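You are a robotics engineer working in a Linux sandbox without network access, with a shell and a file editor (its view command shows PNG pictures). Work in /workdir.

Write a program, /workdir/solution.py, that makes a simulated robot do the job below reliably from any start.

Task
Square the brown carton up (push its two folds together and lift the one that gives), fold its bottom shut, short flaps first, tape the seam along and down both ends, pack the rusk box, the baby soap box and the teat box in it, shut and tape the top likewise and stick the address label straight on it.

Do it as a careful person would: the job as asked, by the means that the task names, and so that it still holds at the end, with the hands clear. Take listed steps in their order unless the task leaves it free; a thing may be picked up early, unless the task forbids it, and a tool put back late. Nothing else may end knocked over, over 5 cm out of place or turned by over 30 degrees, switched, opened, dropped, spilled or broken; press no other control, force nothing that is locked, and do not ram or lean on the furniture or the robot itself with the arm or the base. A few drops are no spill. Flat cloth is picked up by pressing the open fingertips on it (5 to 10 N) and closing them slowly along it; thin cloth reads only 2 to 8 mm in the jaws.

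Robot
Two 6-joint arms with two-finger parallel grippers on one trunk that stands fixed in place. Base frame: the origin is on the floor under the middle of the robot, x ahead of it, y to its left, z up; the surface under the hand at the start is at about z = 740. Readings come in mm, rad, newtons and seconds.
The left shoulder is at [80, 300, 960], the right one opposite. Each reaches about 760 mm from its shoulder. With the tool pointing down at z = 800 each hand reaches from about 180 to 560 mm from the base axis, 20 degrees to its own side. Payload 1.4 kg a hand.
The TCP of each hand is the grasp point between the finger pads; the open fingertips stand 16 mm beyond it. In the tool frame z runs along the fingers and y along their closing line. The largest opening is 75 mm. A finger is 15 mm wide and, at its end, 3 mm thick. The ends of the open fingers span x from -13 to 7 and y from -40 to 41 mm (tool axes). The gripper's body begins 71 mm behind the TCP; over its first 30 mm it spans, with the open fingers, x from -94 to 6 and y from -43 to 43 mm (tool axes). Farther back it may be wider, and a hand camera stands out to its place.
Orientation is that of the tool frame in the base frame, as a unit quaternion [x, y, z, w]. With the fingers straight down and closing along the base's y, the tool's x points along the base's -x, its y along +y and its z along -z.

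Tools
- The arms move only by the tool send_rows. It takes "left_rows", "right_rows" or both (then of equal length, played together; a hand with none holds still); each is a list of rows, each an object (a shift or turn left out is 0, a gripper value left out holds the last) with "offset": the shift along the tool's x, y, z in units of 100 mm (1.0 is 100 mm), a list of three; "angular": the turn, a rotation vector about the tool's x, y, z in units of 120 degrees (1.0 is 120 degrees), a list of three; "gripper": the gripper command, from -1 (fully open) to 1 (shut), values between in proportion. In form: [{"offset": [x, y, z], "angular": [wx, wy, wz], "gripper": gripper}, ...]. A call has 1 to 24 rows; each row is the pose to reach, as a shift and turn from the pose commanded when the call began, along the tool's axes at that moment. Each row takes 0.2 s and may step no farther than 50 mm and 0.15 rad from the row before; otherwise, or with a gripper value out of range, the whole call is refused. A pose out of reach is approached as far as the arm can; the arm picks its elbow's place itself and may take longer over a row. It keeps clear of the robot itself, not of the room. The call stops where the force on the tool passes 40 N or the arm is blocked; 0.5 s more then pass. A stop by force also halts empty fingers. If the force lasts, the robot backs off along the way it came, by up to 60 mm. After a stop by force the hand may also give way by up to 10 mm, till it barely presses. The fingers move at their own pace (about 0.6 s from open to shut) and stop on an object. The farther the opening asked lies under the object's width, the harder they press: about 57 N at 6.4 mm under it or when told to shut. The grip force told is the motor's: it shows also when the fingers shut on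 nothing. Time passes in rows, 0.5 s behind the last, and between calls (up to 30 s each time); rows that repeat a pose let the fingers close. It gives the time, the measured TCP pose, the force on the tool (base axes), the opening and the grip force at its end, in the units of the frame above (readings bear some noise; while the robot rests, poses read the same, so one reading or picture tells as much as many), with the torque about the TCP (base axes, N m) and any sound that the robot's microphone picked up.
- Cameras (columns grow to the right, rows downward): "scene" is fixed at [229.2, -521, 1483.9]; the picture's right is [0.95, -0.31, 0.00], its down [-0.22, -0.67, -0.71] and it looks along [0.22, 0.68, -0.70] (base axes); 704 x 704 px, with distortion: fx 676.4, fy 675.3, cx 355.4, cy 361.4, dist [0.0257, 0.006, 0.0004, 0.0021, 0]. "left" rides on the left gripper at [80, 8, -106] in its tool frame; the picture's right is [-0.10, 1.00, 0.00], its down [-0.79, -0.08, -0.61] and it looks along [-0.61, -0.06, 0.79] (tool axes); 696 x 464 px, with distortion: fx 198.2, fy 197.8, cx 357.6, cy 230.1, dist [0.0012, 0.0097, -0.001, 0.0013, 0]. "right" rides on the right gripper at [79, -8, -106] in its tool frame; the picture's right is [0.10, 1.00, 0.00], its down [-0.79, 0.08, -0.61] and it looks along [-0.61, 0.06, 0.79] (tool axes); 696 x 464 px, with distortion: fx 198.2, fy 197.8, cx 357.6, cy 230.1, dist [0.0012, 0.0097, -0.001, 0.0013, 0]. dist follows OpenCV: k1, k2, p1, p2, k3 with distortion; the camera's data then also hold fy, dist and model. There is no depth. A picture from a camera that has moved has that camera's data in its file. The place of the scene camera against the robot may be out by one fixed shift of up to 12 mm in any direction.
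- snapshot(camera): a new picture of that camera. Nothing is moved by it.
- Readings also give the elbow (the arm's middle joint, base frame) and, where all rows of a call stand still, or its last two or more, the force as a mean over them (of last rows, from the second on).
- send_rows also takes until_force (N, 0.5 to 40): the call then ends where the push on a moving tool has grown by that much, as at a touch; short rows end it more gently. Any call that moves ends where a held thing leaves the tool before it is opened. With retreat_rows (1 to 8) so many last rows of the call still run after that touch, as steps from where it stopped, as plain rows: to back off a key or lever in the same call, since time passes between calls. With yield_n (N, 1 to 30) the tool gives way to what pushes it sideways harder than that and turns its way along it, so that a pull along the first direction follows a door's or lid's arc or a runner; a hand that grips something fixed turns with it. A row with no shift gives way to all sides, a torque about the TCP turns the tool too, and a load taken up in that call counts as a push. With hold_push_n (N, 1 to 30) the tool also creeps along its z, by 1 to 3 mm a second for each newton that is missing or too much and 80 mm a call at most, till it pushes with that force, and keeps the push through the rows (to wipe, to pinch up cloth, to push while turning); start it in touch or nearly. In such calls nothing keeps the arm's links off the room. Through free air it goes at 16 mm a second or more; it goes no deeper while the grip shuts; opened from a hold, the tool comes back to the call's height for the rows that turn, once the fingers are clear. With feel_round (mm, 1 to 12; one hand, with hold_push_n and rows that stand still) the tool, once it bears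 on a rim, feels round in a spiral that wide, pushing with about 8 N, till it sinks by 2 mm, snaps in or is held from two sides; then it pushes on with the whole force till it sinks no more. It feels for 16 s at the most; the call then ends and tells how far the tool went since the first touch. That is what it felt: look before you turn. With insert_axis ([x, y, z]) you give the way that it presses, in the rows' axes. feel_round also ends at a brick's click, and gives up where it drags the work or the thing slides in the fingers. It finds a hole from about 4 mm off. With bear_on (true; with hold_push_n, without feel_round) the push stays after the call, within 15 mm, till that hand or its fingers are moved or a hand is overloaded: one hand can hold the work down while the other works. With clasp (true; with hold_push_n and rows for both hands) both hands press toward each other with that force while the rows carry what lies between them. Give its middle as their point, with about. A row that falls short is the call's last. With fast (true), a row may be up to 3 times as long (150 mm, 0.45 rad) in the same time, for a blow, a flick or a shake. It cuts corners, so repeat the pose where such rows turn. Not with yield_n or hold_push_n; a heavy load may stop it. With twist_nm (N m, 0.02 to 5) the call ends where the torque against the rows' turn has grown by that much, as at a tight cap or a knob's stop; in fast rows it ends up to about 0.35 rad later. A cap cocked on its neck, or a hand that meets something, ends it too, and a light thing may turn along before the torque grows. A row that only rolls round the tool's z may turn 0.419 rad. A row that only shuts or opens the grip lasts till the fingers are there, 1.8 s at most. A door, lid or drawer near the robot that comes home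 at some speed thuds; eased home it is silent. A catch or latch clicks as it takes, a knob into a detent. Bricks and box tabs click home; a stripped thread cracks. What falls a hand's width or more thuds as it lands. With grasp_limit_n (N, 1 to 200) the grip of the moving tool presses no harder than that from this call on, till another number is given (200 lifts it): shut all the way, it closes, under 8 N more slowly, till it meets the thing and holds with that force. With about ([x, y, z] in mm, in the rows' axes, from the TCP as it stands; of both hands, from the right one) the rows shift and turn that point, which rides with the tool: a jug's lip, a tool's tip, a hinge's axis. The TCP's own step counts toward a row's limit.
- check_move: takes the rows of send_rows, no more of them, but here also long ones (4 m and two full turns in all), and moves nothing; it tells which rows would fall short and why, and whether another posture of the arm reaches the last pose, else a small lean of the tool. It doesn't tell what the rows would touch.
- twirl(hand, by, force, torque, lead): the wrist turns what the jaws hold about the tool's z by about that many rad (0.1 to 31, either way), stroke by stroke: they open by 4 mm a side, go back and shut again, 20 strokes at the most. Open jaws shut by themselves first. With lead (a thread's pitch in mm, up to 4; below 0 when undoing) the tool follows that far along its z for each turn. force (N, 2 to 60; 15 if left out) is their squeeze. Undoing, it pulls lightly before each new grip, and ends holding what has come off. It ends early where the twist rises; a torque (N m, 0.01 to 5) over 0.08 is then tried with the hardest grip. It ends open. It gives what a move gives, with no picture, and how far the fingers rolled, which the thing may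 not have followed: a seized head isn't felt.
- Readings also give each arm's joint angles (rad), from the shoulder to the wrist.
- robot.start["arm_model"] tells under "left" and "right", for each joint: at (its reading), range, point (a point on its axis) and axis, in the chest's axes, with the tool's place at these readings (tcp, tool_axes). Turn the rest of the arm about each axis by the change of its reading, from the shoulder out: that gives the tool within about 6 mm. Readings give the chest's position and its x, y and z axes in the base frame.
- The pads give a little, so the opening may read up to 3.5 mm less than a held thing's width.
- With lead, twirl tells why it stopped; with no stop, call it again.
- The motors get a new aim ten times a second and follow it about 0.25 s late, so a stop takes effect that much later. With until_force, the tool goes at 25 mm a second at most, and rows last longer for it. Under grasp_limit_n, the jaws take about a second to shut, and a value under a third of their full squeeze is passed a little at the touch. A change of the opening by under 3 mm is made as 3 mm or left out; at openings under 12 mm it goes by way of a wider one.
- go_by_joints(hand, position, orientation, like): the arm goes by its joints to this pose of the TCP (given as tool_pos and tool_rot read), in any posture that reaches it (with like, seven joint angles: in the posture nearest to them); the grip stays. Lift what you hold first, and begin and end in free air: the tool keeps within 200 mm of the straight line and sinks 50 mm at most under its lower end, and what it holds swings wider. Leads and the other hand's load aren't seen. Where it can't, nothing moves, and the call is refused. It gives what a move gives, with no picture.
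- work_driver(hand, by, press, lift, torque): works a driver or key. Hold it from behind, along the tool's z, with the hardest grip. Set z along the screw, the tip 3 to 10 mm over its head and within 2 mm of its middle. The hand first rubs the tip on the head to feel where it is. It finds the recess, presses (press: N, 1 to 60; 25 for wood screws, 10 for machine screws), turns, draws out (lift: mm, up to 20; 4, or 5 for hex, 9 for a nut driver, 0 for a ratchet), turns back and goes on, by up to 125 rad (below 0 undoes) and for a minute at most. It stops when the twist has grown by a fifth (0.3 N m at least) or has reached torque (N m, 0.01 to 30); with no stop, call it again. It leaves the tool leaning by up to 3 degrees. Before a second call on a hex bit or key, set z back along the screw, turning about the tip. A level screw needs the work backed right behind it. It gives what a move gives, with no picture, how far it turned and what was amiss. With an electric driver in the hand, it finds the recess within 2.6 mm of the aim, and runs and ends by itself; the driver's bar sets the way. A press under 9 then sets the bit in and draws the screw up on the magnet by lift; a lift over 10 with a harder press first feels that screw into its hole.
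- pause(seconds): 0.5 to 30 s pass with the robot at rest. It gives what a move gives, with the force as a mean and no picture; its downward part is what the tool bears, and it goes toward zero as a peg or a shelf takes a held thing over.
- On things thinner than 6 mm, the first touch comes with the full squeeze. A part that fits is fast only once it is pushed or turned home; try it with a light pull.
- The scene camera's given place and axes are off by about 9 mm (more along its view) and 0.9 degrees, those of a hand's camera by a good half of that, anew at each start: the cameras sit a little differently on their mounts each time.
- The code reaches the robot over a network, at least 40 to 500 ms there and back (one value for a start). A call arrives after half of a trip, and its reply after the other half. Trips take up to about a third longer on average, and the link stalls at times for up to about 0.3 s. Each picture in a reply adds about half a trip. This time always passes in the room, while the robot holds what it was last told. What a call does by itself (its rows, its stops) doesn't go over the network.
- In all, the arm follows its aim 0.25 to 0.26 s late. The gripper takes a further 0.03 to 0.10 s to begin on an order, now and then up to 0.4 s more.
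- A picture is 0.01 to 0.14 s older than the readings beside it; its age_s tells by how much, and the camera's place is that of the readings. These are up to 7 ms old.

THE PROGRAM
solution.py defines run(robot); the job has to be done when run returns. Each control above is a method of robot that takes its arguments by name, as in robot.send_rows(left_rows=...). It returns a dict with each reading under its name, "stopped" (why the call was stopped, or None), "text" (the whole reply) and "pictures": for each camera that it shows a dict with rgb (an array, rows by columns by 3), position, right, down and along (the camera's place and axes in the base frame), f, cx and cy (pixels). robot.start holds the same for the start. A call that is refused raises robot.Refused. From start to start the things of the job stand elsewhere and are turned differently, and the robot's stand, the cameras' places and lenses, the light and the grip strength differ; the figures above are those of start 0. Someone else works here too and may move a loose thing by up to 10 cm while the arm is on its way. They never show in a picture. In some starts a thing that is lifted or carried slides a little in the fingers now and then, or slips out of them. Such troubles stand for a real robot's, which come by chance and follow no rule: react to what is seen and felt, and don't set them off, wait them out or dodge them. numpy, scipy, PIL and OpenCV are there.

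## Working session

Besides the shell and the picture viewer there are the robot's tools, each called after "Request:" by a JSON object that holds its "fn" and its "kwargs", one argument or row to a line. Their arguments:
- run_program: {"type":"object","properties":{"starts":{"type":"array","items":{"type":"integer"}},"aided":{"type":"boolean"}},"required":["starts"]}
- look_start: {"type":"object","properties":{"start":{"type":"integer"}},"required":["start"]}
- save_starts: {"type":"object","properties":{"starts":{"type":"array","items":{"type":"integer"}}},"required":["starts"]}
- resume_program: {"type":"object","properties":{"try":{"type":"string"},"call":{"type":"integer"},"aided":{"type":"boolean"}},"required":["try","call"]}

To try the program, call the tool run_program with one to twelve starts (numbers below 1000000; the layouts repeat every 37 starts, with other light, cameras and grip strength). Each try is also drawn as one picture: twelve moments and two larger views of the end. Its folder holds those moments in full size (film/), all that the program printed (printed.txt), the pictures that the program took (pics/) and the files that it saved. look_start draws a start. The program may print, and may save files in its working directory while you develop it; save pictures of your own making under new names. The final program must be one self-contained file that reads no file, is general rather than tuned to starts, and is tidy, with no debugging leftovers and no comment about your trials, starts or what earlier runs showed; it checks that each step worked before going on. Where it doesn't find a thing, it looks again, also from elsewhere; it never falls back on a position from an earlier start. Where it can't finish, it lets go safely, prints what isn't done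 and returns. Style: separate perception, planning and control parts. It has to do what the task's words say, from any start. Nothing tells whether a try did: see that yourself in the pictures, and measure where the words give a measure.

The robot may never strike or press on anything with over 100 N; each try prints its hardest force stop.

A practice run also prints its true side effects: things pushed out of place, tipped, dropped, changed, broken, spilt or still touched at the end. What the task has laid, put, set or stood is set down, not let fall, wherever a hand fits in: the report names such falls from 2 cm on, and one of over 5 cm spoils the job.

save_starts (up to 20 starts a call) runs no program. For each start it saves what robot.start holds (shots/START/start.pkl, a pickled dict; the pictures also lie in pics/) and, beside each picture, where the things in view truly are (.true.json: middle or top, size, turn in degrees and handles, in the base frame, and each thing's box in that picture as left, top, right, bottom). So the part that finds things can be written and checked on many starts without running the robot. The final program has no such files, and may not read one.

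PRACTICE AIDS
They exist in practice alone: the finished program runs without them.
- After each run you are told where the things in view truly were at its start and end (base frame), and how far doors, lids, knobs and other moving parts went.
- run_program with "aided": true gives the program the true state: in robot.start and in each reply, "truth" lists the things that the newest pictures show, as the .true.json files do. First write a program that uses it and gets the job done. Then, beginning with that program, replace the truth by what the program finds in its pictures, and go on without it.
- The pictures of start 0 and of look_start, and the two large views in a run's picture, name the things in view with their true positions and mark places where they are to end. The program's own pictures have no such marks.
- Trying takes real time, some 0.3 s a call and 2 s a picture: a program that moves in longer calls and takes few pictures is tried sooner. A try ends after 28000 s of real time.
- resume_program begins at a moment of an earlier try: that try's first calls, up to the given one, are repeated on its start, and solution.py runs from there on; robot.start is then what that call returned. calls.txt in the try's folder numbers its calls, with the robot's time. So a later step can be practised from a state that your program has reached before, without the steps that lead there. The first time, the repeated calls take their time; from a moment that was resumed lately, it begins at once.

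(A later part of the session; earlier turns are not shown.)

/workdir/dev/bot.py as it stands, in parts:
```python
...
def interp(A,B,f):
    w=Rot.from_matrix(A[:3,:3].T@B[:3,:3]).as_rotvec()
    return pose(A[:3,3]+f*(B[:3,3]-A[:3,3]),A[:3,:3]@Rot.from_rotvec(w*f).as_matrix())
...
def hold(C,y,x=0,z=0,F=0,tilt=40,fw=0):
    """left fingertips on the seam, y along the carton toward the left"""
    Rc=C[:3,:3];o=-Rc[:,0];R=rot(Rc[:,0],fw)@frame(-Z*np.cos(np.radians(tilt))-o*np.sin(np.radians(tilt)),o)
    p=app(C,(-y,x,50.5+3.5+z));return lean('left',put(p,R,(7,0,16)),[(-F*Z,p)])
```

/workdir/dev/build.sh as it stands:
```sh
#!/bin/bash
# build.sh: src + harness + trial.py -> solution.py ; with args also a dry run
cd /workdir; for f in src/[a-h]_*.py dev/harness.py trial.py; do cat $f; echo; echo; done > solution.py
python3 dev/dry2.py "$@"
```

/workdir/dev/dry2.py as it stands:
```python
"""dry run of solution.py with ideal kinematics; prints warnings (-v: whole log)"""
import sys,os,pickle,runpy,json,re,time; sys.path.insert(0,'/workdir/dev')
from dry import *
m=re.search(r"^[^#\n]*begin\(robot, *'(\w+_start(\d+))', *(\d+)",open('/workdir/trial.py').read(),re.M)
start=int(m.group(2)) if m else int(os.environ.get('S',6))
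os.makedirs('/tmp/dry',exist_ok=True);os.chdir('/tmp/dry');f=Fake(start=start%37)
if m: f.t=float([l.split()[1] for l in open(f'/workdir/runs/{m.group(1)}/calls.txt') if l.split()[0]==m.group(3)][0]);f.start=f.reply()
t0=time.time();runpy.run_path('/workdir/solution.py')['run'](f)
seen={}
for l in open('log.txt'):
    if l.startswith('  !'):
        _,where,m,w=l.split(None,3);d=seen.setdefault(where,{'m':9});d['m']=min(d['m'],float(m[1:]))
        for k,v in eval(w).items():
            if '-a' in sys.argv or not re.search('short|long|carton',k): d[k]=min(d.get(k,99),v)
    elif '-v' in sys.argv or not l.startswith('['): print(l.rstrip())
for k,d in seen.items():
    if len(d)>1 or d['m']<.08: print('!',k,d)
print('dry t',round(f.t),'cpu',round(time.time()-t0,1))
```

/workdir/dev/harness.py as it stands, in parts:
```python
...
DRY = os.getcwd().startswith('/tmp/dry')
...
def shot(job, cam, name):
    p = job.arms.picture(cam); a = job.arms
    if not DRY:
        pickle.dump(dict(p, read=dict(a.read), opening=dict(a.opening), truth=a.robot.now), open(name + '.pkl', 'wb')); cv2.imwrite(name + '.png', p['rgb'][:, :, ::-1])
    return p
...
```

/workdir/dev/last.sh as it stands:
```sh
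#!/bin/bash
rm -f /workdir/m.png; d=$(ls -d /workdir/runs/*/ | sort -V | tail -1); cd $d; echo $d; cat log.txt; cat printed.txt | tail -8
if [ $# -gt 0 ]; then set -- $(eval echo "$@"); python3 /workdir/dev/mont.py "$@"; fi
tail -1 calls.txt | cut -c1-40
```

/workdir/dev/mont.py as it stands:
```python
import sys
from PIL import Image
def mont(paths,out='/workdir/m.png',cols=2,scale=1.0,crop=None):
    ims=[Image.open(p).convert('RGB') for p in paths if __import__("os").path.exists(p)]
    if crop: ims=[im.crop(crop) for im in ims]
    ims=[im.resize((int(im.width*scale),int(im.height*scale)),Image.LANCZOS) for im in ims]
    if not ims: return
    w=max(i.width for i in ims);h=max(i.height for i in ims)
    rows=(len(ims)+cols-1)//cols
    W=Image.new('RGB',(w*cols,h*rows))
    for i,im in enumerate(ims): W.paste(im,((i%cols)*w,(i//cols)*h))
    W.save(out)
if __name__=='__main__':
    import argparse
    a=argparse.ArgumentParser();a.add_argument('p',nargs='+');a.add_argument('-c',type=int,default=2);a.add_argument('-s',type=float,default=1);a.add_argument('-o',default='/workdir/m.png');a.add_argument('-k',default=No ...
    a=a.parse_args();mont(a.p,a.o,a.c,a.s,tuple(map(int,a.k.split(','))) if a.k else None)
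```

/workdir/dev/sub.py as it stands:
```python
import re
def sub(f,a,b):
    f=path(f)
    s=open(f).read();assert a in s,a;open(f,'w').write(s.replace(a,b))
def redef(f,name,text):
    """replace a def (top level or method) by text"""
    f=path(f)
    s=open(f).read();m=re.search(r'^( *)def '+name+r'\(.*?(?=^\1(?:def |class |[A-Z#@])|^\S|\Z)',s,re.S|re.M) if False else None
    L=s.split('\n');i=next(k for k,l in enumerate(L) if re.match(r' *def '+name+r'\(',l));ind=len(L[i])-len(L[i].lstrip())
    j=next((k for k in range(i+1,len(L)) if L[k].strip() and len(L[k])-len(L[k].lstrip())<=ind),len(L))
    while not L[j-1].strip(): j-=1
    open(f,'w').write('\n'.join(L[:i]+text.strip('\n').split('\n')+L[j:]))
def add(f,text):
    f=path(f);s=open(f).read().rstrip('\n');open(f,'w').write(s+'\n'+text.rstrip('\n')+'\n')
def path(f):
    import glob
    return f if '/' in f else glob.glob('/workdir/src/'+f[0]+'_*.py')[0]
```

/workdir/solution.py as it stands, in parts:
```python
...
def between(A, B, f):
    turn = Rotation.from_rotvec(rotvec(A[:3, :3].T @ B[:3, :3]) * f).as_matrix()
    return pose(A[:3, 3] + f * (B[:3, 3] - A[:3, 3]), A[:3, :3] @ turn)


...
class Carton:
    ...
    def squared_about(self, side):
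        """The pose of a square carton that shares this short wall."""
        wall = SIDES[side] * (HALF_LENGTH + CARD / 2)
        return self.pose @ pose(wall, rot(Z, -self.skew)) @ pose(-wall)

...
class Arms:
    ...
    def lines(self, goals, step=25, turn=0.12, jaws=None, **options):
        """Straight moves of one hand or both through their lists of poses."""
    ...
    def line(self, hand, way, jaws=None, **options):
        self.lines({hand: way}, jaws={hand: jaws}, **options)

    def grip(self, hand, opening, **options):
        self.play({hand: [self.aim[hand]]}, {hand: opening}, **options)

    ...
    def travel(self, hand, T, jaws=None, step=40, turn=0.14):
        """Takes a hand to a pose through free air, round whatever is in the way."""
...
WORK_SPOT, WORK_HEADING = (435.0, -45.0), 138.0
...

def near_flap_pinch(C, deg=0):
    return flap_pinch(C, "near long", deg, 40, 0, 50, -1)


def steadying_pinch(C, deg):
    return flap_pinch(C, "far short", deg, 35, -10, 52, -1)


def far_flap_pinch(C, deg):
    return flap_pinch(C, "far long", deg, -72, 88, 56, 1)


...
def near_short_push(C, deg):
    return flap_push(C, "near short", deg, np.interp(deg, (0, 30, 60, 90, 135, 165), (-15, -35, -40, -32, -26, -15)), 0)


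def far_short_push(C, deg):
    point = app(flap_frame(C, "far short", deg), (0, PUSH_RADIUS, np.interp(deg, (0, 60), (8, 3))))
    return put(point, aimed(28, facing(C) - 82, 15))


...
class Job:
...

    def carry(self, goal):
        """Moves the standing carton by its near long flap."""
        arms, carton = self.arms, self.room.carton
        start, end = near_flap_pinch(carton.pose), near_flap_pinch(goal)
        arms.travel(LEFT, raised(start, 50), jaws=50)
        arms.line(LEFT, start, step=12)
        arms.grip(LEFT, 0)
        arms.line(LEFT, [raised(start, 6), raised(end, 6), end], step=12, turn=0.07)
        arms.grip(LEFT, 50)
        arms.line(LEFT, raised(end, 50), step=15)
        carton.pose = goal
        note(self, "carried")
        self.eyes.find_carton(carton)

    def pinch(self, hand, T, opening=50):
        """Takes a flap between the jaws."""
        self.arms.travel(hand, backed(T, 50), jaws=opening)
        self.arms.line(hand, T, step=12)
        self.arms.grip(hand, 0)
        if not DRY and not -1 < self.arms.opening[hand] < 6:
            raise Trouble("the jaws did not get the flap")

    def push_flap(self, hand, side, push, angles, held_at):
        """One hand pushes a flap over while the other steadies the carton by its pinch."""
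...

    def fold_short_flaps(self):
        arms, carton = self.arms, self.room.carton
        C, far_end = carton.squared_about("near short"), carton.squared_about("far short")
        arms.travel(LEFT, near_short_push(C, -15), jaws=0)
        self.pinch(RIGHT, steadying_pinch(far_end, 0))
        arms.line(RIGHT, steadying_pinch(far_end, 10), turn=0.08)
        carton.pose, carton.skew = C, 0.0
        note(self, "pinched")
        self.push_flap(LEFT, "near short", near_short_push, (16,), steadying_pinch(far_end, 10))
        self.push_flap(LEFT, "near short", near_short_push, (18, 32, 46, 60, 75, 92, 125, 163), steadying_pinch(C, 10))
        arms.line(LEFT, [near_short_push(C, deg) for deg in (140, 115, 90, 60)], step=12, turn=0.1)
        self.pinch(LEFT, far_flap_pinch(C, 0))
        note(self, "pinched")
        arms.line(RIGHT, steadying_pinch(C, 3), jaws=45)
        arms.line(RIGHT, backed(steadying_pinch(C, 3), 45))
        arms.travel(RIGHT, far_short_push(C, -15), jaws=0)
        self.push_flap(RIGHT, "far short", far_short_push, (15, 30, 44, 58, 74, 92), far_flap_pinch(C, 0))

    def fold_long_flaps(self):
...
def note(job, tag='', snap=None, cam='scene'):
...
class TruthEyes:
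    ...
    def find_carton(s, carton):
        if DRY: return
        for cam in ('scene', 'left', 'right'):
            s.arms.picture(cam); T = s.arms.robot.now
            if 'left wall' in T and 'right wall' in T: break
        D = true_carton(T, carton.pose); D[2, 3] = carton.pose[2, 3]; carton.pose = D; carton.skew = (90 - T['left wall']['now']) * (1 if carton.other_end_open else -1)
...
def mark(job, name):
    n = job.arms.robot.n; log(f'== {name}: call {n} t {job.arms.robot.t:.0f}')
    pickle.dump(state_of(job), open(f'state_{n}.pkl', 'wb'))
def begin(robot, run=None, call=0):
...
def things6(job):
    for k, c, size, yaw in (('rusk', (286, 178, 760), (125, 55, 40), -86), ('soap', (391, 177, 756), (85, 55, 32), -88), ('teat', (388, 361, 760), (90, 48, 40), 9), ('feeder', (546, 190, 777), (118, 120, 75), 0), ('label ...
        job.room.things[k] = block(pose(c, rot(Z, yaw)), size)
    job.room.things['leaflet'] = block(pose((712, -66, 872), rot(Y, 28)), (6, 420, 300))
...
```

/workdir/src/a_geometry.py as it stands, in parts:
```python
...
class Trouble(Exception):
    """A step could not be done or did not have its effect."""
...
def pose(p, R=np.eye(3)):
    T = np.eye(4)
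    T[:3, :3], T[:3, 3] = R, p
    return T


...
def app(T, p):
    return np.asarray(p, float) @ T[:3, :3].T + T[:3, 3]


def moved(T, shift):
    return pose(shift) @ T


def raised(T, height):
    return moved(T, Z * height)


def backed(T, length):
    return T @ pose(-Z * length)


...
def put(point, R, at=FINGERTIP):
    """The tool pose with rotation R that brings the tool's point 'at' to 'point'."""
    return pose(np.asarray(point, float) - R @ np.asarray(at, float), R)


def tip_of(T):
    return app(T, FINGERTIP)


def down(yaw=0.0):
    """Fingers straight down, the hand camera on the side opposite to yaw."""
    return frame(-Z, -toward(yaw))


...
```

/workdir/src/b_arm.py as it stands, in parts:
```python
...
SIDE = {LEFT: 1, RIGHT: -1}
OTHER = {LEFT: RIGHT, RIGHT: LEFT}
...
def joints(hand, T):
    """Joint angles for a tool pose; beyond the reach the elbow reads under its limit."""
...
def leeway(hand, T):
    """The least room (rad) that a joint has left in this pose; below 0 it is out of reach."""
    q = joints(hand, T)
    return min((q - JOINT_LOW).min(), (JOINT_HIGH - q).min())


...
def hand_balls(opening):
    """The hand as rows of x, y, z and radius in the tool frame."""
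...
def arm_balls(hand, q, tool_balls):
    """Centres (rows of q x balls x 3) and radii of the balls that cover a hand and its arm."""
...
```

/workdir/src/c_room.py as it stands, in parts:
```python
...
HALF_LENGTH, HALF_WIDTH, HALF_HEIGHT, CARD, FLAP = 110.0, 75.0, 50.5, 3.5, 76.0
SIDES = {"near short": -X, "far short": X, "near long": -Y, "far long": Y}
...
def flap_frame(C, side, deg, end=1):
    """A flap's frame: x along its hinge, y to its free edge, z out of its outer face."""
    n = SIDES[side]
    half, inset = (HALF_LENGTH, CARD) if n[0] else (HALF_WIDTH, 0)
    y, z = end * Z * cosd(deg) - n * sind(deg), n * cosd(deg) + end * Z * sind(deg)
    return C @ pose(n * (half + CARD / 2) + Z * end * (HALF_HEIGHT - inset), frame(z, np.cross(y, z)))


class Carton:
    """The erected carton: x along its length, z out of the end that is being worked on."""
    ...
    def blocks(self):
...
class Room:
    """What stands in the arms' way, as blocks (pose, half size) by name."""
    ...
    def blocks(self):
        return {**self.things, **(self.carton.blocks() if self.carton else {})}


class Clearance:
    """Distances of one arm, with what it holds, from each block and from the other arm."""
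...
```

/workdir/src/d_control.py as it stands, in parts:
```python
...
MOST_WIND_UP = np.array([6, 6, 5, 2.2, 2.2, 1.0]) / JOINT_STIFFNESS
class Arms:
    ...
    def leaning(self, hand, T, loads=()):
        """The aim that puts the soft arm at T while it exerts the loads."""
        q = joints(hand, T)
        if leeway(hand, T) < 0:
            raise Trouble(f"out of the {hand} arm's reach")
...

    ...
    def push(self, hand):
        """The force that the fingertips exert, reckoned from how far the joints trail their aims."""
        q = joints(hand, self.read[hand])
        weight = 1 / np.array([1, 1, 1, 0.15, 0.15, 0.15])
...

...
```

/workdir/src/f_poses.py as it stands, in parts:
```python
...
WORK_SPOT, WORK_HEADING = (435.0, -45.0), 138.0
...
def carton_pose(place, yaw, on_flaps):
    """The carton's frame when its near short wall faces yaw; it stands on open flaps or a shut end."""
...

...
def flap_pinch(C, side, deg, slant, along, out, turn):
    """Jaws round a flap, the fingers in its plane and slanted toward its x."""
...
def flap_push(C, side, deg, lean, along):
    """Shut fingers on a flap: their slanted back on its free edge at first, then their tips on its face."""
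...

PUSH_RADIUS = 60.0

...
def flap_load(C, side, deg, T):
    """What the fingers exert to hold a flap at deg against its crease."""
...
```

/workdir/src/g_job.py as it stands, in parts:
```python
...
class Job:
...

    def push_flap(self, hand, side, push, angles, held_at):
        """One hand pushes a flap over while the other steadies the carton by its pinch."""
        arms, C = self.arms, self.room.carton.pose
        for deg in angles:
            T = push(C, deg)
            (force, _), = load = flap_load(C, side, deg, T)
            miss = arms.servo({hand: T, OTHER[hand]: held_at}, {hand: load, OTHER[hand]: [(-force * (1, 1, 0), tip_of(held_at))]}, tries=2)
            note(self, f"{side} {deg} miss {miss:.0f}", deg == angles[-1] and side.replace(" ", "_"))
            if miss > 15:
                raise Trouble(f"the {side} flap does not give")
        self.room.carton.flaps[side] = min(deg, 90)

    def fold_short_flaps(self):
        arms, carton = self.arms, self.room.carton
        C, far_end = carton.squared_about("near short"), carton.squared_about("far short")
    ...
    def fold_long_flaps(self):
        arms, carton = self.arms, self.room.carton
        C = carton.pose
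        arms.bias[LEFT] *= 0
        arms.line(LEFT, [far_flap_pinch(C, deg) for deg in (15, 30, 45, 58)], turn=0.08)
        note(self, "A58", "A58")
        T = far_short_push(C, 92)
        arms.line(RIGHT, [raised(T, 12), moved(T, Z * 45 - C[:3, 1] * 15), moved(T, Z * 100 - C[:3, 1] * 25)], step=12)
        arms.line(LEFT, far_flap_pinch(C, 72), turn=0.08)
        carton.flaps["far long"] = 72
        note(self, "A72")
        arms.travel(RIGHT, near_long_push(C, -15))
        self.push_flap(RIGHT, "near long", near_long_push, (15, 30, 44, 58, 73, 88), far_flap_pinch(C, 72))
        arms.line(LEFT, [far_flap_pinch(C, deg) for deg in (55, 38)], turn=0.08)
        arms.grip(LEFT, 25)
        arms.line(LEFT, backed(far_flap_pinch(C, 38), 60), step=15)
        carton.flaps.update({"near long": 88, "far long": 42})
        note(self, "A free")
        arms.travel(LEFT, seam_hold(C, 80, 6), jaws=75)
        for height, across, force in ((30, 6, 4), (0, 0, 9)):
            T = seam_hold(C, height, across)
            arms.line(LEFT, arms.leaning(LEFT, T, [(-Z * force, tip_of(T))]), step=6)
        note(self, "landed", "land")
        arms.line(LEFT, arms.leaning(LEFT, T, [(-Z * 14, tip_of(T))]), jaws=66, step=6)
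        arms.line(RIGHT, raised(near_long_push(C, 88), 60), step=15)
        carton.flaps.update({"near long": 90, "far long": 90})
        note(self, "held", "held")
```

View /workdir/m.png

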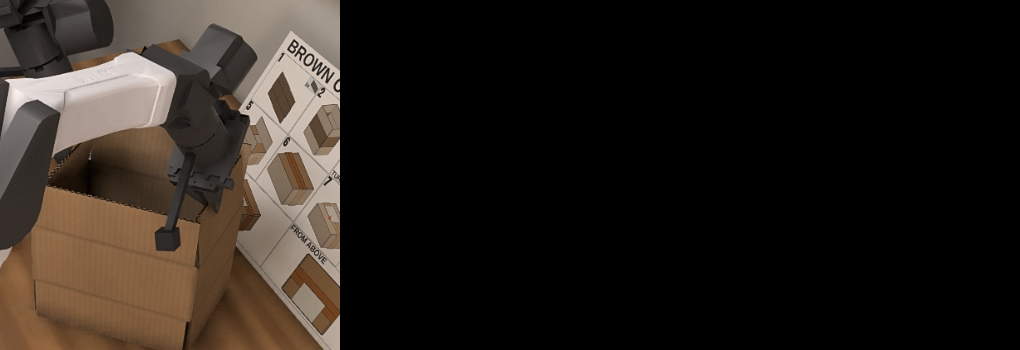

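```bash
cd /workdir; cat > dev/lib.py <<'E'
import glob
for _f in sorted(glob.glob('/workdir/src/[a-h]_*.py')): exec(compile(open(_f).read(),_f,'exec'))
np.set_printoptions(precision=1,suppress=True,linewidth=200)
def clear(hand,T,blocks,other=None,opening=0,oo=0,load=None,ignore=()):
    o=OTHER[hand];To=other if other is not None else pose((250,420*SIDE[o],1000),down(0))
    b=hand_balls(opening);b=b if load is None else np.vstack([b,load])
    c=Clearance(hand,b,{k:v for k,v in blocks.items() if k not in ignore},arm_balls(o,joints(o,To),hand_balls(oo)))
    d=c(joints(hand,T))[0];i=d.argmin();return round(float(d[i])),c.names[i]
E
cat > /tmp/s.py <<'E'
import sys; sys.path.insert(0,'/workdir/dev')
from lib import *
Cs=[carton_pose(p,y,True) for p,y in (((368,-35),88),((400,-40),113),(WORK_SPOT,138))]
for hand,side in ((LEFT,'near short'),(RIGHT,'far short')):
  res=[]
  for slant in (-50,-35,-20,0,20,35,50):
    for along in (-20,0,20):
      for turn in (1,-1):
        m=[];c=[]
        for C in Cs:
            room=Room();room.carton=Carton(C,True);T=flap_pinch(C,side,0,slant,along,52,turn)
            m.append(min(leeway(hand,raised(T,10)),leeway(hand,backed(T,45))));c.append(clear(hand,T,room.blocks(),opening=50,ignore=(side,))[0])
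        if min(m)>0: res.append((round(min(m),2),slant,along,turn,np.round(m,2).tolist(),min(c)))
  print(hand);[print(r) for r in sorted(res,reverse=True)[:9]]
E
python3 /tmp/s.py
```

```text
left
right
(np.float64(0.88), 50, 20, -1, [0.88, 0.98, 1.05], 34)
(np.float64(0.84), 50, 0, -1, [0.84, 0.92, 1.05], 21)
(np.float64(0.81), 50, -20, -1, [0.81, 0.86, 1.04], 8)
(np.float64(0.59), 35, 0, -1, [0.62, 0.76, 0.59], 39)
(np.float64(0.59), 35, -20, -1, [0.59, 0.76, 0.61], 22)
(np.float64(0.56), 35, 20, -1, [0.64, 0.76, 0.56], 33)
(np.float64(0.09), 20, -20, -1, [0.34, 0.36, 0.09], 35)
```

```bash
cd /workdir; cat > /tmp/s.py <<'E'
import sys; sys.path.insert(0,'/workdir/dev')
from lib import *
Cs=[carton_pose(p,y,True) for p,y in (((368,-35),88),((400,-40),113),(WORK_SPOT,138))]
for hand,side in ((LEFT,'near short'),):
  res=[]
  for deg in (0,-10):
   for slant in (-65,-50,-35,-20,0,20,35,50,65):
    for along in (-20,20):
      for turn in (1,-1):
        m=[];c=[]
        for C in Cs:
            room=Room();room.carton=Carton(C,True);T=flap_pinch(C,side,deg,slant,along,52,turn)
            m.append(min(leeway(hand,raised(T,10)),leeway(hand,backed(T,45))));c.append(clear(hand,T,room.blocks(),opening=50,ignore=(side,))[0])
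        res.append((round(float(min(m)),2),deg,slant,along,turn,np.round(m,2).tolist(),min(c),np.degrees(joints(hand,T)).round().tolist()))
  print(hand);[print(r) for r in sorted(res,reverse=True)[:10]]
E
python3 /tmp/s.py
```

```text
left
(0.16, -10, -20, -20, 1, [0.44, 0.38, 0.16], 46, [43.0, 16.0, 86.0, 68.0, 110.0, 91.0])
(0.11, -10, -20, 20, 1, [0.45, 0.36, 0.11], 36, [49.0, 17.0, 84.0, 71.0, 111.0, 98.0])
(0.07, -10, -35, -20, 1, [0.77, 0.53, 0.07], 36, [51.0, 19.0, 85.0, 72.0, 126.0, 100.0])
(0.03, -10, 0, 20, 1, [0.03, 0.16, 0.19], 48, [39.0, 16.0, 87.0, 67.0, 89.0, 87.0])
(-0.04, -10, -35, 20, 1, [0.73, 0.45, -0.04], 24, [57.0, 22.0, 80.0, 78.0, 126.0, 108.0])
(-0.09, -10, 0, -20, 1, [-0.09, 0.11, 0.19], 27, [33.0, 17.0, 86.0, 67.0, 88.0, 81.0])
(-0.13, -10, -50, -20, 1, [0.91, 0.63, -0.13], 35, [57.0, 26.0, 81.0, 82.0, 140.0, 113.0])
(-0.15, 0, 0, 20, 1, [-0.15, -0.11, -0.13], 47, [39.0, 29.0, 68.0, 83.0, 90.0, 87.0])
(-0.16, 0, -20, -20, 1, [0.28, 0.12, -0.16], 44, [43.0, 29.0, 67.0, 85.0, 110.0, 91.0])
(-0.22, 0, -20, 20, 1, [0.3, 0.11, -0.22], 35, [49.0, 31.0, 64.0, 87.0, 110.0, 97.0])
```

```bash
cd /workdir; grep -A12 '^def trial' runs/044*/solution.py; python3 - <<'E'
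import sys; sys.path.insert(0,'/workdir/dev')
from sub import *
redef('f','near_flap_pinch','''
def near_short_pinch(C, deg):
    return flap_pinch(C, "near short", deg, -20, -20, 52, 1)
''')
sub('f','steadying_pinch','far_short_pinch');sub('g','steadying_pinch','far_short_pinch')
sub('f','far_flap_pinch','far_long_pinch');sub('g','far_flap_pinch','far_long_pinch')
sub('f','(0, 30, 60, 90, 135, 165), (-15, -35, -40, -32, -26, -15)','(15, 40, 60, 90, 135, 165), (-8, -25, -40, -32, -26, -15)')
redef('g','carry','''
    def carry(self, goal):
        """Takes the standing carton by both short flaps, pulls it square and sets it down; the right hand keeps hold."""
        arms, carton = self.arms, self.room.carton
        self.pinch(LEFT, near_short_pinch(carton.squared_about("near short"), 0))
        self.pinch(RIGHT, far_short_pinch(carton.squared_about("far short"), 0))
        note(self, "pinched")
        way = [raised(between(carton.pose, goal, f), 8) for f in np.linspace(0, 1, 6)] + [goal]
        tilts = np.linspace(0, 10, len(way))
        arms.lines({LEFT: [near_short_pinch(C, -tilt) for C, tilt in zip(way, tilts)],
                    RIGHT: [far_short_pinch(C, tilt) for C, tilt in zip(way, tilts)]}, step=12, turn=0.07)
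        carton.pose, carton.skew = goal, 0.0
        note(self, "carried", "carried")
        arms.grip(LEFT, 40)
        arms.line(LEFT, backed(near_short_pinch(goal, -10), 50), step=15)
        note(self, "let go")
''')
redef('g','fold_short_flaps','''
    def fold_short_flaps(self):
        arms, C = self.arms, self.room.carton.pose
        arms.travel(LEFT, near_short_push(C, -15), jaws=0)
        self.push_flap(LEFT, "near short", near_short_push, (16, 32, 46, 60, 75, 92, 125, 163), far_short_pinch(C, 10))
        arms.line(LEFT, [near_short_push(C, deg) for deg in (140, 115, 90, 60)], step=12, turn=0.1)
        self.pinch(LEFT, far_long_pinch(C, 0))
        note(self, "pinched")
        arms.line(RIGHT, far_short_pinch(C, 3), jaws=45)
        arms.line(RIGHT, backed(far_short_pinch(C, 3), 45))
        arms.travel(RIGHT, far_short_push(C, -15), jaws=0)
        self.push_flap(RIGHT, "far short", far_short_push, (15, 30, 44, 58, 74, 92), far_long_pinch(C, 0))
''')
E
cat > trial.py <<'E'
def trial(robot):
    job = begin(robot, '028_start6', 80); arms = job.arms; things6(job)
    job.room.carton = Carton(carton_pose((368, -35), 88, True), True); job.room.carton.flaps['far long'] = -15
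    job.eyes.find_carton(job.room.carton); note(job, 'start')
    job.carry(carton_pose(WORK_SPOT, WORK_HEADING, True)); mark(job, 'carried')
    job.fold_short_flaps(); mark(job, 'short')
    job.fold_long_flaps(); mark(job, 'long')
E
dev/build.sh
```

```text
def trial(robot):
    job = begin(robot, '028_start6', 80); things6(job); arms = job.arms
    job.room.carton = Carton(carton_pose((368, -35), 88, True), True)
    arms.travel(RIGHT, put((450, -280, 1010), aimed(40, 60)), jaws=50)
    job.carry(carton_pose(WORK_SPOT, WORK_HEADING, True)); mark(job, 'carried')
    job.fold_short_flaps(); mark(job, 'short')
    job.fold_long_flaps(); mark(job, 'long')


== carried: call 90 t 152
== short: call 123 t 204
== long: call 150 t 248
! fold_long_flaps:636 {'m': 0.88, 'l:other arm': 3}
dry t 248 cpu 1.0
```

Request:
{"fn": "resume_program", "kwargs": {
  "try": "028_start6",
  "call": 80,
  "aided": true
}}

```text
start 6: the program ran to its end; ended at 178 s after 24 calls; force stops 1, the hardest at 47 N; side effects: carton back is still touched; carton right bottom is still touched; carton left bottom is still touched; carton back bottom is still touched; picture: runs/051_start6/film.png
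truly, at the start (base frame, mm): brown carton middle [386.0, -45.0, 742.0], turned -90.0 degrees; rusk box middle [286.0, 178.0, 760.0], turned -86.0 degrees; brown carton inside top [341.0, -45.0, 818.0], turned -90.0 degrees; baby soap box middle [391.0, 177.0, 756.0], turned -88.0 degrees; teat box middle [388.0, 361.0, 760.0], turned -171.0 degrees; address label middle [520.0, 190.0, 815.0], turned -90.0 degrees; brown carton left bottom flap middle [301.0, -10.0, 748.0], turned to 0.0 degrees (shut 90.0, open 0.0); brown carton front bottom flap middle [297.0, -45.0, 742.0], turned to 0.0 degrees (shut 90.0, open 0.0); brown carton left wall middle [386.0, -10.0, 748.0], turned to 2.0 degrees (shut 90.0, open 0.0); brown carton back bottom flap middle [297.0, -195.0, 751.0], turned to 0.0 degrees (shut 90.0, open 0.0); brown carton back wall middle [386.0, -195.0, 751.0], turned to 178.0 degrees (shut 90.0, open 0.0); brown carton left top flap middle [471.0, -10.0, 748.0], turned to 0.0 degrees (shut 90.0, open 0.0); brown carton right bottom flap middle [301.0, -230.0, 744.0], turned to -0.0 degrees (shut 90.0, open 0.0); brown carton front top flap middle [475.0, -45.0, 742.0], turned to 0.0 degrees (shut 90.0, open 0.0); brown carton right wall middle [386.0, -230.0, 744.0], turned to 2.0 degrees (shut 90.0, open 0.0); label feeder middle [546.0, 190.0, 777.0], turned -90.0 degrees
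truly, at the end (base frame, mm): brown carton middle [362.0, -147.0, 867.0], turned -20.0 degrees; rusk box middle [286.0, 178.0, 760.0], turned -86.0 degrees; brown carton inside top [388.0, -75.0, 911.0], turned -20.0 degrees; baby soap box middle [391.0, 177.0, 756.0], turned -88.0 degrees; teat box middle [388.0, 361.0, 760.0], turned -171.0 degrees; brown carton right bottom flap middle [515.0, -125.0, 951.0], turned to 10.5 degrees (shut 90.0, open 0.0); brown carton back bottom flap middle [474.0, -19.0, 950.0], turned to -29.7 degrees (shut 90.0, open 0.0); brown carton left bottom flap middle [321.0, -65.0, 948.0], turned to 24.4 degrees (shut 90.0, open 0.0); brown carton back wall middle [468.0, -37.0, 866.0], turned to 114.8 degrees (shut 90.0, open 0.0); brown carton right wall middle [520.0, -130.0, 867.0], turned to 65.2 degrees (shut 90.0, open 0.0); brown carton left wall middle [310.0, -54.0, 866.0], turned to 65.2 degrees (shut 90.0, open 0.0); brown carton front bottom flap middle [360.0, -153.0, 955.0], turned to -8.7 degrees (shut 90.0, open 0.0); brown carton back top flap middle [468.0, -35.0, 778.0], turned to -2.0 degrees (shut 90.0, open 0.0); brown carton left top flap middle [310.0, -54.0, 782.0], turned to 1.1 degrees (shut 90.0, open 0.0); brown carton right top flap middle [520.0, -130.0, 782.0], turned to -0.0 degrees (shut 90.0, open 0.0); brown carton front top flap middle [362.0, -147.0, 778.0], turned to 1.5 degrees (shut 90.0, open 0.0)
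truly, parts that move: brown carton left bottom flap turns from 90 (shut) to 0 (open) degrees: 0 at the start, -9 to 24.5 on the way, 24.4 at the end; brown carton front bottom flap turns from 90 (shut) to 0 (open) degrees: 0 at the start, -8.7 to 1.2 on the way, -8.7 at the end; brown carton left wall turns from 90 (shut) to 0 (open) degrees: 2 at the start, 2 to 88.6 on the way, 65.2 at the end; brown carton back bottom flap turns from 90 (shut) to 0 (open) degrees: 0 at the start, -29.7 to 0 on the way, -29.7 at the end; brown carton back wall turns from 90 (shut) to 0 (open) degrees: 178 at the start, 91.4 to 178 on the way, 114.8 at the end; brown carton left top flap turns from 90 (shut) to 0 (open) degrees: 0 at the start, 0 to 1.1 on the way, 1.1 at the end; brown carton right bottom flap turns from 90 (shut) to 0 (open) degrees: -0 at the start, -0 to 10.5 on the way, 10.5 at the end; brown carton front top flap turns from 90 (shut) to 0 (open) degrees: 0 at the start, 0 to 1.7 on the way, 1.5 at the end
```

```bash
cd /workdir; dev/last.sh carried.png near_short.png far_short.png A58.png near_long.png land.png held.png -c 4 -s 0.9 -k 280,130,620,480
```

```text
/workdir/runs/051_start6/
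[132] start bb=-15 lw=81 d[0,0,0] 0.0deg t90
[147] pinched Re[1,3,1]F[1,-1,-1] w2.6 w2.6 bb=-15 lw=81 d[1,1,0] 0.0deg t90
[152] carried Le[-3,-4,0]F[2,1,-1] Re[3,6,4]F[0,-2,-1] bb=-15 lb=-9 lw=88 rb=8 d[-1,0,0] 1.0deg t90
[156] let go Re[3,6,3]F[0,-1,-1] bb=-15 lw=88 rb=8 d[-1,0,0] 1.0deg t90
== carried: call 91 t 156
[164] near short 16 miss 6 Le[-9,9,0]F[2,-2,-1] Re[11,4,8]F[-2,-1,-1] bb=-15 lb=14 lw=89 rb=9 d[0,-1,0] 1.0deg t90
[166] near short 32 miss 5 Le[-11,10,-4]F[2,-2,0] Re[17,5,12]F[-3,0,-3] bb=-15 fb=-4 lb=23 lw=75 rb=10 d[7,-29,0] 14.0deg t90
[169] near short 46 miss 6 Re[19,7,14]F[-2,-1,-4] bb=-16 lb=11 lw=67 rb=10 d[11,-42,0] 21.0deg t90
[171] near short 60 miss 3 Le[4,-1,4]F[0,-1,-2] Re[19,8,15]F[-2,-1,-5] bb=-24 lb=11 lw=67 rb=10 d[12,-43,0] 21.0deg t90
[173] near short 75 miss 3 Le[2,-1,6]F[2,-3,-7] Re[19,8,15]F[-2,-1,-5] bb=-28 fb=-4 lb=15 lw=67 rb=10 d[12,-45,0] 21.0deg t90
[176] near short 92 miss 7 Le[7,-14,15]F[3,-1,-12] Re[18,7,15]F[-1,0,-6] bb=-30 bt=-3 fb=-9 lb=24 lw=66 rb=10 d[13,-48,0] 22.0deg t90
Traceback (most recent call last):
  File "solution.py", line 746, in run
  File "solution.py", line 755, in trial
  File "solution.py", line 606, in fold_short_flaps
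  File "solution.py", line 597, in push_flap
  File "solution.py", line 440, in servo
  File "solution.py", line 401, in lines
  File "solution.py", line 390, in play
<run_path>.Trouble: stopped in row 7 (left hand): the force on the tool passed its limit at 47 N (the readings are from after the stop); the commanded pose is now the measured one

104 178.3 s send_rows
```

View /workdir/m.png

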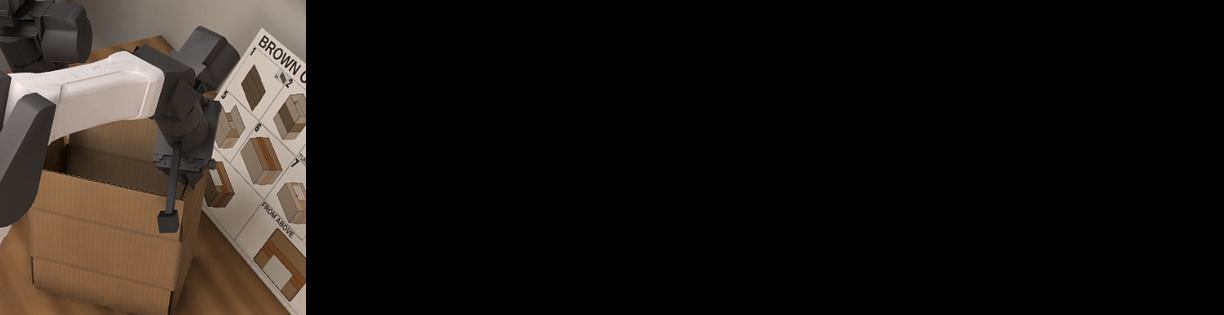

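```bash
cd /workdir; sed -n 86,92p runs/051*/calls.txt | cut -c1-60; cp runs/051*/state_91.pkl runs/051_start6/state_90.pkl; python3 - <<'E'
import sys; sys.path.insert(0,'/workdir/dev')
from sub import *
add('f','''

FORK = 40.0


def fork_push(C, side, deg, R, along):
    """Open jaws astride a flap, the outer finger's pad on its face."""
    outer = np.sign(R[:, 1] @ C[:3, :3] @ SIDES[side])
    return put(app(flap_frame(C, side, deg), (along, 56, CARD / 2)), R, (0, outer * FORK / 2, 16))


def near_short_fork(C, deg):
    return fork_push(C, "near short", deg, near_short_pinch(C, np.interp(deg, (0, 60), (-10, -22)))[:3, :3], -20)
''')
E
cat > trial.py <<'E'
def trial(robot):
    job = begin(robot, '051_start6', 90); arms = job.arms; C = job.room.carton.pose
    arms.aim[LEFT] = near_short_pinch(C, -10)
    arms.line(LEFT, near_short_fork(C, 0), step=8)
    job.push_flap(LEFT, "near short", near_short_fork, (16, 32, 46, 60, 75, 92), far_short_pinch(C, 10))
    shot(job, 'left', 'l')
E
dev/build.sh -a
```

```text
86 145.8 s send_rows
87 147.3 s send_rows
88 152.0 s send_rows
89 152.4 s snapshot
90 154.3 s send_rows
91 156.0 s send_rows
92 159.9 s send_rows
Traceback (most recent call last):
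  File "/workdir/solution.py", line 759, in run
  File "/workdir/solution.py", line 767, in trial
  File "/workdir/solution.py", line 613, in push_flap
<run_path>.Trouble: the near short flap does not give

! push_flap:610 {'m': 0.29, 'l:near short': -2}
dry t 160 cpu 0.1
```

```bash
cd /workdir; sed -i 's/if miss > 15:/if miss > 15 and not DRY:/' src/g_job.py; dev/build.sh -a
```

```text
! push_flap:610 {'m': 0.29, 'l:near short': -2, 'l:carton': -17, 'l:near long': -1}
dry t 172 cpu 0.2
```

Request:
{"fn": "resume_program", "kwargs": {
  "try": "051_start6",
  "call": 90,
  "aided": true
}}

```text
start 6: the program ran to its end; ended at 170 s after 12 calls; force stops 0; side effects: carton left bottom is still touched; carton right bottom is still touched; picture: runs/052_start6/film.png
truly, at the start (base frame, mm): brown carton middle [386.0, -45.0, 742.0], turned -90.0 degrees; rusk box middle [286.0, 178.0, 760.0], turned -86.0 degrees; brown carton inside top [341.0, -45.0, 818.0], turned -90.0 degrees; baby soap box middle [391.0, 177.0, 756.0], turned -88.0 degrees; teat box middle [388.0, 361.0, 760.0], turned -171.0 degrees; address label middle [520.0, 190.0, 815.0], turned -90.0 degrees; brown carton left bottom flap middle [301.0, -10.0, 748.0], turned to 0.0 degrees (shut 90.0, open 0.0); brown carton front bottom flap middle [297.0, -45.0, 742.0], turned to 0.0 degrees (shut 90.0, open 0.0); brown carton left wall middle [386.0, -10.0, 748.0], turned to 2.0 degrees (shut 90.0, open 0.0); brown carton back bottom flap middle [297.0, -195.0, 751.0], turned to 0.0 degrees (shut 90.0, open 0.0); brown carton back wall middle [386.0, -195.0, 751.0], turned to 178.0 degrees (shut 90.0, open 0.0); brown carton left top flap middle [471.0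, -10.0, 748.0], turned to 0.0 degrees (shut 90.0, open 0.0); brown carton right bottom flap middle [301.0, -230.0, 744.0], turned to -0.0 degrees (shut 90.0, open 0.0); brown carton front top flap middle [475.0, -45.0, 742.0], turned to 0.0 degrees (shut 90.0, open 0.0); brown carton right wall middle [386.0, -230.0, 744.0], turned to 2.0 degrees (shut 90.0, open 0.0); label feeder middle [546.0, 190.0, 777.0], turned -90.0 degrees
truly, at the end (base frame, mm): brown carton middle [384.0, -105.0, 867.0], turned -43.0 degrees; rusk box middle [286.0, 178.0, 760.0], turned -86.0 degrees; baby soap box middle [391.0, 177.0, 756.0], turned -88.0 degrees; teat box middle [388.0, 361.0, 760.0], turned -171.0 degrees; brown carton right bottom flap middle [514.0, -120.0, 951.0], turned to 10.1 degrees (shut 90.0, open 0.0); brown carton left bottom flap middle [382.0, 0.0, 909.0], turned to 97.5 degrees (shut 90.0, open 0.0); brown carton back bottom flap middle [496.0, 14.0, 954.0], turned to -14.6 degrees (shut 90.0, open 0.0); brown carton left wall middle [354.0, 26.0, 867.0], turned to 88.9 degrees (shut 90.0, open 0.0); brown carton back wall middle [489.0, 6.0, 866.0], turned to 91.1 degrees (shut 90.0, open 0.0); brown carton front bottom flap middle [385.0, -104.0, 956.0], turned to 1.2 degrees (shut 90.0, open 0.0); brown carton right wall middle [519.0, -125.0, 867.0], turned to 88.9 degrees (shut 90.0, open 0.0); brown carton left top flap middle [354.0, 25.0, 782.0], turned to 1.1 degrees (shut 90.0, open 0.0); brown carton front top flap middle [384.0, -105.0, 779.0], turned to 1.5 degrees (shut 90.0, open 0.0); brown carton right top flap middle [519.0, -126.0, 782.0], turned to -0.0 degrees (shut 90.0, open 0.0); carton leaflet middle [736.0, -66.0, 873.0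], turned -88.0 degrees; blue tape gun middle [414.0, -451.0, 769.0], turned -6.0 degrees
truly, parts that move: brown carton left bottom flap turns from 90 (shut) to 0 (open) degrees: 0 at the start, -9 to 97.5 on the way, 97.5 at the end; brown carton front bottom flap turns from 90 (shut) to 0 (open) degrees: 0 at the start, 0 to 1.2 on the way, 1.2 at the end; brown carton left wall turns from 90 (shut) to 0 (open) degrees: 2 at the start, 2 to 89.1 on the way, 88.9 at the end; brown carton back bottom flap turns from 90 (shut) to 0 (open) degrees: 0 at the start, -14.6 to 0 on the way, -14.6 at the end; brown carton back wall turns from 90 (shut) to 0 (open) degrees: 178 at the start, 90.9 to 178 on the way, 91.1 at the end; brown carton left top flap turns from 90 (shut) to 0 (open) degrees: 0 at the start, 0 to 1.1 on the way, 1.1 at the end; brown carton right bottom flap turns from 90 (shut) to 0 (open) degrees: -0 at the start, -0 to 10.1 on the way, 10.1 at the end; brown carton front top flap turns from 90 (shut) to 0 (open) degrees: 0 at the start, 0 to 1.6 on the way, 1.5 at the end
```

```bash
cd /workdir; dev/last.sh near_short.png l.png -c 2 -s 0.9
```

```text
/workdir/runs/052_start6/
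[159] near short 16 miss 6 Le[-13,10,-3]F[4,-2,-3] Re[12,4,8]F[-3,0,-1] bb=-15 lb=10 lw=88 rb=9 d[2,-1,0] 0.0deg t90
[162] near short 32 miss 5 Le[-15,12,-5]F[4,-3,-3] Re[18,6,11]F[-4,-1,-1] bb=-15 lb=28 lw=89 rb=10 d[3,-2,0] 0.0deg t90
[163] near short 46 miss 4 Le[-11,9,-3]F[4,-3,-4] Re[19,7,12]F[-3,-1,-2] bb=-15 lb=43 lw=89 rb=10 d[5,-3,0] 0.0deg t90
[166] near short 60 miss 3 Le[-5,4,-2]F[1,-1,-1] Re[21,9,15]F[-3,-2,-3] bb=-15 lb=62 lw=89 rb=10 d[4,-2,0] -1.0deg t90
[167] near short 75 miss 3 Le[-2,3,3]F[2,-2,-5] Re[21,10,15]F[-3,-2,-3] bb=-15 lb=74 lw=89 rb=10 d[4,-2,0] -1.0deg t90
[169] near short 92 miss 3 Le[1,-1,4]F[1,-1,-4] Re[20,12,15]F[-3,-2,-4] bb=-15 lb=98 lw=89 rb=10 d[4,-2,0] -1.0deg t90
102 169.9 s snapshot
```

View /workdir/m.png

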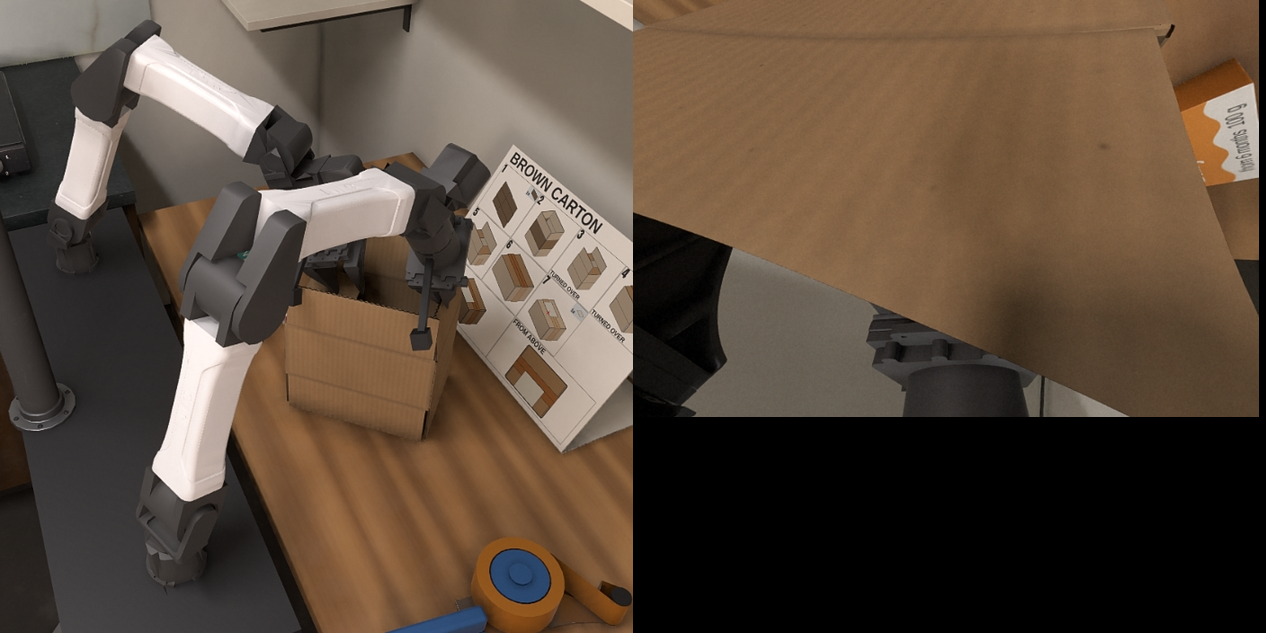

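```bash
cd /workdir; python3 - <<'E'
import sys; sys.path.insert(0,'/workdir/dev')
from sub import *
s=open(path('f')).read();open(path('f'),'w').write(s[:s.index('\n\nFORK =')])
redef('f','far_short_push','''
def fork_push(C, side, deg, R, along):
    """Open jaws astride a flap, the outer finger's pad on its face."""
    outer = np.sign(R[:, 1] @ C[:3, :3] @ SIDES[side])
    return put(app(flap_frame(C, side, deg), (along, PUSH_RADIUS - 4, CARD / 2)), R, (0, outer * FORK / 2, 16))


def near_short_fork(C, deg):
    R = flap_pinch(C, "near short", np.interp(deg, (0, 60), (-10, -22)), np.interp(deg, (0, 60), (-20, -5)), 0, 0, 1)[:3, :3]
    return fork_push(C, "near short", deg, R, -20)


def far_short_fork(C, deg):
    return fork_push(C, "far short", deg, far_short_pinch(C, np.interp(deg, (10, 60), (10, 0)))[:3, :3], -10)
''')
sub('f','PUSH_RADIUS = 60.0','PUSH_RADIUS, FORK = 60.0, 36.0')
sub('f','np.interp(deg, (15, 40, 60, 90, 135, 165), (-8, -25, -40, -32, -26, -15))','np.interp(deg, (135, 165), (-26, -15))')
sub('g','''        arms.grip(LEFT, 40)
        arms.line(LEFT, backed(near_short_pinch(goal, -10), 50), step=15)
        note(self, "let go")
''','')
sub('g','; the right hand keeps hold.',', keeping hold.')
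redef('g','push_flap','''
    def push_flap(self, hand, side, push, angles, held_at):
        """One hand pushes a flap over while the other steadies the carton by its pinch."""
        arms, C, holder = self.arms, self.room.carton.pose, OTHER[hand]
        for deg in angles:
            given = (tip_of(arms.read[holder]) - tip_of(held_at)) * (1, 1, 0) * (not DRY)
            T = moved(push(C, deg), given)
            (force, _), = load = flap_load(C, side, deg, T)
            miss = arms.servo(hand, T, load, along={holder: arms.leaning(holder, held_at, [(-force * (1, 1, 0), tip_of(held_at))])})
            note(self, f"{side} {deg} miss {miss:.0f}", deg == angles[-1] and side.replace(" ", "_"))
            if miss > 15 and not DRY:
                raise Trouble(f"the {side} flap does not give")
        self.room.carton.flaps[side] = min(deg, 90)
''')
redef('d','servo','''
    def servo(self, hand, T, loads=(), along=None, within=4.0, tries=2, step=6, turn=0.06):
        """Moves to T under the expected loads and makes up for what the joints give way; tells the miss."""
        for _ in range(tries):
            self.lines({hand: self.leaning(hand, T, loads), **(along or {})}, step, turn)
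            error = joints(hand, T) - joints(hand, self.read[hand])
            self.bias[hand] = np.clip(self.bias[hand] + 0.7 * error, -MOST_WIND_UP, MOST_WIND_UP)
            miss = np.linalg.norm(tip_of(T) - tip_of(self.read[hand]))
            if miss < within:
                break
        return miss
''')
redef('g','fold_short_flaps','''
    def fold_short_flaps(self):
        """Begins with both short flaps in the jaws, and ends with the far one held down."""
        arms, C = self.arms, self.room.carton.pose
        arms.line(LEFT, near_short_fork(C, -5), jaws=FORK, step=5)
        self.push_flap(LEFT, "near short", near_short_fork, (16, 32, 48, 64, 80), far_short_pinch(C, 10))
        arms.bias[LEFT] *= 0
        arms.line(LEFT, near_short_push(C, 84), jaws=0, turn=0.12)
        self.push_flap(LEFT, "near short", near_short_push, (100, 130, 163), far_short_pinch(C, 10))
        arms.line(LEFT, [near_short_push(C, deg) for deg in (140, 115, 90, 60)], step=12, turn=0.1)
        self.pinch(LEFT, far_long_pinch(C, 0))
        note(self, "pinched")
        arms.line(RIGHT, far_short_fork(C, 8), jaws=FORK, step=5)
        self.push_flap(RIGHT, "far short", far_short_fork, (20, 36, 54, 72, 90), far_long_pinch(C, 0))
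''')
sub('g','T = far_short_push(C, 92)','T = far_short_fork(C, 90)')
E
cat > trial.py <<'E'
def trial(robot):
    job = begin(robot, '051_start6', 89); arms = job.arms; C = job.room.carton.pose
    arms.aim[LEFT] = near_short_pinch(C, -10)
    job.fold_short_flaps(); mark(job, 'short')
    job.fold_long_flaps(); mark(job, 'long')
E
cp runs/051*/state_91.pkl runs/051_start6/state_89.pkl; dev/build.sh -a
```

```text
== short: call 122 t 203
== long: call 149 t 247
! fold_short_flaps:613 {'m': 0.29, 'l:near short': 5}
! push_flap:604 {'m': 0.2, 'l:near short': -2, 'l:carton': -55, 'l:far long': -2, 'r:far short': 2, 'r:carton': -6, 'r:near long': -2}
! fold_short_flaps:616 {'m': 0.74, 'l:carton': 3, 'l:near short': -1, 'l:far long': 3, 'l:other arm': 1}
! fold_short_flaps:618 {'m': 0.71, 'l:carton': -50, 'l:near short': -2}
! pinch:592 {'m': 0.49, 'l:far long': 4}
! pinch:593 {'m': 0.58, 'l:far long': 4}
! fold_short_flaps:621 {'m': 0.88, 'r:far short': -1}
! fold_long_flaps:631 {'m': 0.64, 'r:carton': 1, 'r:far short': 3}
! fold_long_flaps:637 {'m': 0.3, 'l:far long': -1}
! fold_long_flaps:642 {'m': 0.45, 'l:far long': 5}
! fold_long_flaps:645 {'m': 0.88, 'l:far long': -2, 'l:other arm': 3, 'l:carton': -15, 'l:near short': -1, 'l:near long': -1}
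! fold_long_flaps:647 {'m': 1.04, 'l:carton': -20, 'l:near short': -1, 'l:near long': -2, 'l:far long': -1}
dry t 247 cpu 0.8
```

```bash
cd /workdir; cat > /tmp/s.py <<'E'
import sys; sys.path.insert(0,'/workdir/dev')
from lib import *
C=carton_pose(WORK_SPOT,138,True);room=Room();room.carton=Carton(C,True);B={k:v for k,v in room.blocks().items() if 'long' in k}
res=[]
for slant in (-20,-10,-5,0,5,10):
  for along in (-30,-20,-10,0,10,20,30):
    T=fork_push(C,'near short',80,flap_pinch(C,'near short',-25,slant,0,0,1)[:3,:3],along)
    res.append((clear(LEFT,T,B,far_short_pinch(C,10),FORK),slant,along,round(leeway(LEFT,T),2)))
print(sorted(res,reverse=True)[:6]);print([r for r in res if r[1:3]==(-5,-20)])
res=[]
for slant in (0,10,20,25,30,35,45):
  for along in (-40,-30,-20,-10,0,10,20,30):
    T=fork_push(C,'far short',90,flap_pinch(C,'far short',0,slant,0,0,-1)[:3,:3],along);room.carton.flaps['far long']=58;B2={k:v for k,v in room.blocks().items() if 'long' in k}
    res.append((clear(RIGHT,T,B2,far_long_pinch(C,58),FORK),slant,along,round(leeway(RIGHT,T),2)))
print(sorted(res,reverse=True)[:8]);print([r for r in res if r[1:3]==(35,-10)])
for lean in (-26,-35,-45):
  print(lean,[clear(LEFT,flap_push(C,'near short',d,lean,0),B,far_short_pinch(C,10)) for d in (84,100,130)])
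print([clear(LEFT,near_short_push(C,d),B,far_short_pinch(C,10)) for d in (150,163)])
E
python3 /tmp/s.py
```

```text
[((30, 'near long'), -20, 10, np.float64(0.4)), ((28, 'far long'), -10, 20, np.float64(0.46)), ((28, 'far long'), -20, 0, np.float64(0.42)), ((25, 'near long'), -10, 30, np.float64(0.43)), ((24, 'far long'), -5, 30, np.float64(0.47)), ((21, 'far long'), -10, 10, np.float64(0.48))]
[((8, 'far long'), -5, -20, np.float64(0.59))]
[((31, 'near long'), 0, 10, np.float64(-0.42)), ((22, 'far long'), 0, 0, np.float64(-0.34)), ((20, 'near long'), 0, 20, np.float64(-0.5)), ((17, 'far long'), 20, -20, np.float64(0.61)), ((17, 'far long'), 10, -30, np.float64(0.34)), ((16, 'near long'), 30, -10, np.float64(0.87)), ((16, 'near long'), 10, -40, np.float64(0.37)), ((13, 'near long'), 25, -20, np.float64(0.75))]
[((10, 'near long'), 35, -10, np.float64(1.01))]
-26 [(25, 'far long'), (25, 'far long'), (25, 'near long')]
-35 [(25, 'near long'), (25, 'near long'), (25, 'near long')]
-45 [(25, 'far long'), (25, 'near long'), (25, 'near long')]
[(25, 'near long'), (25, 'near long')]
```

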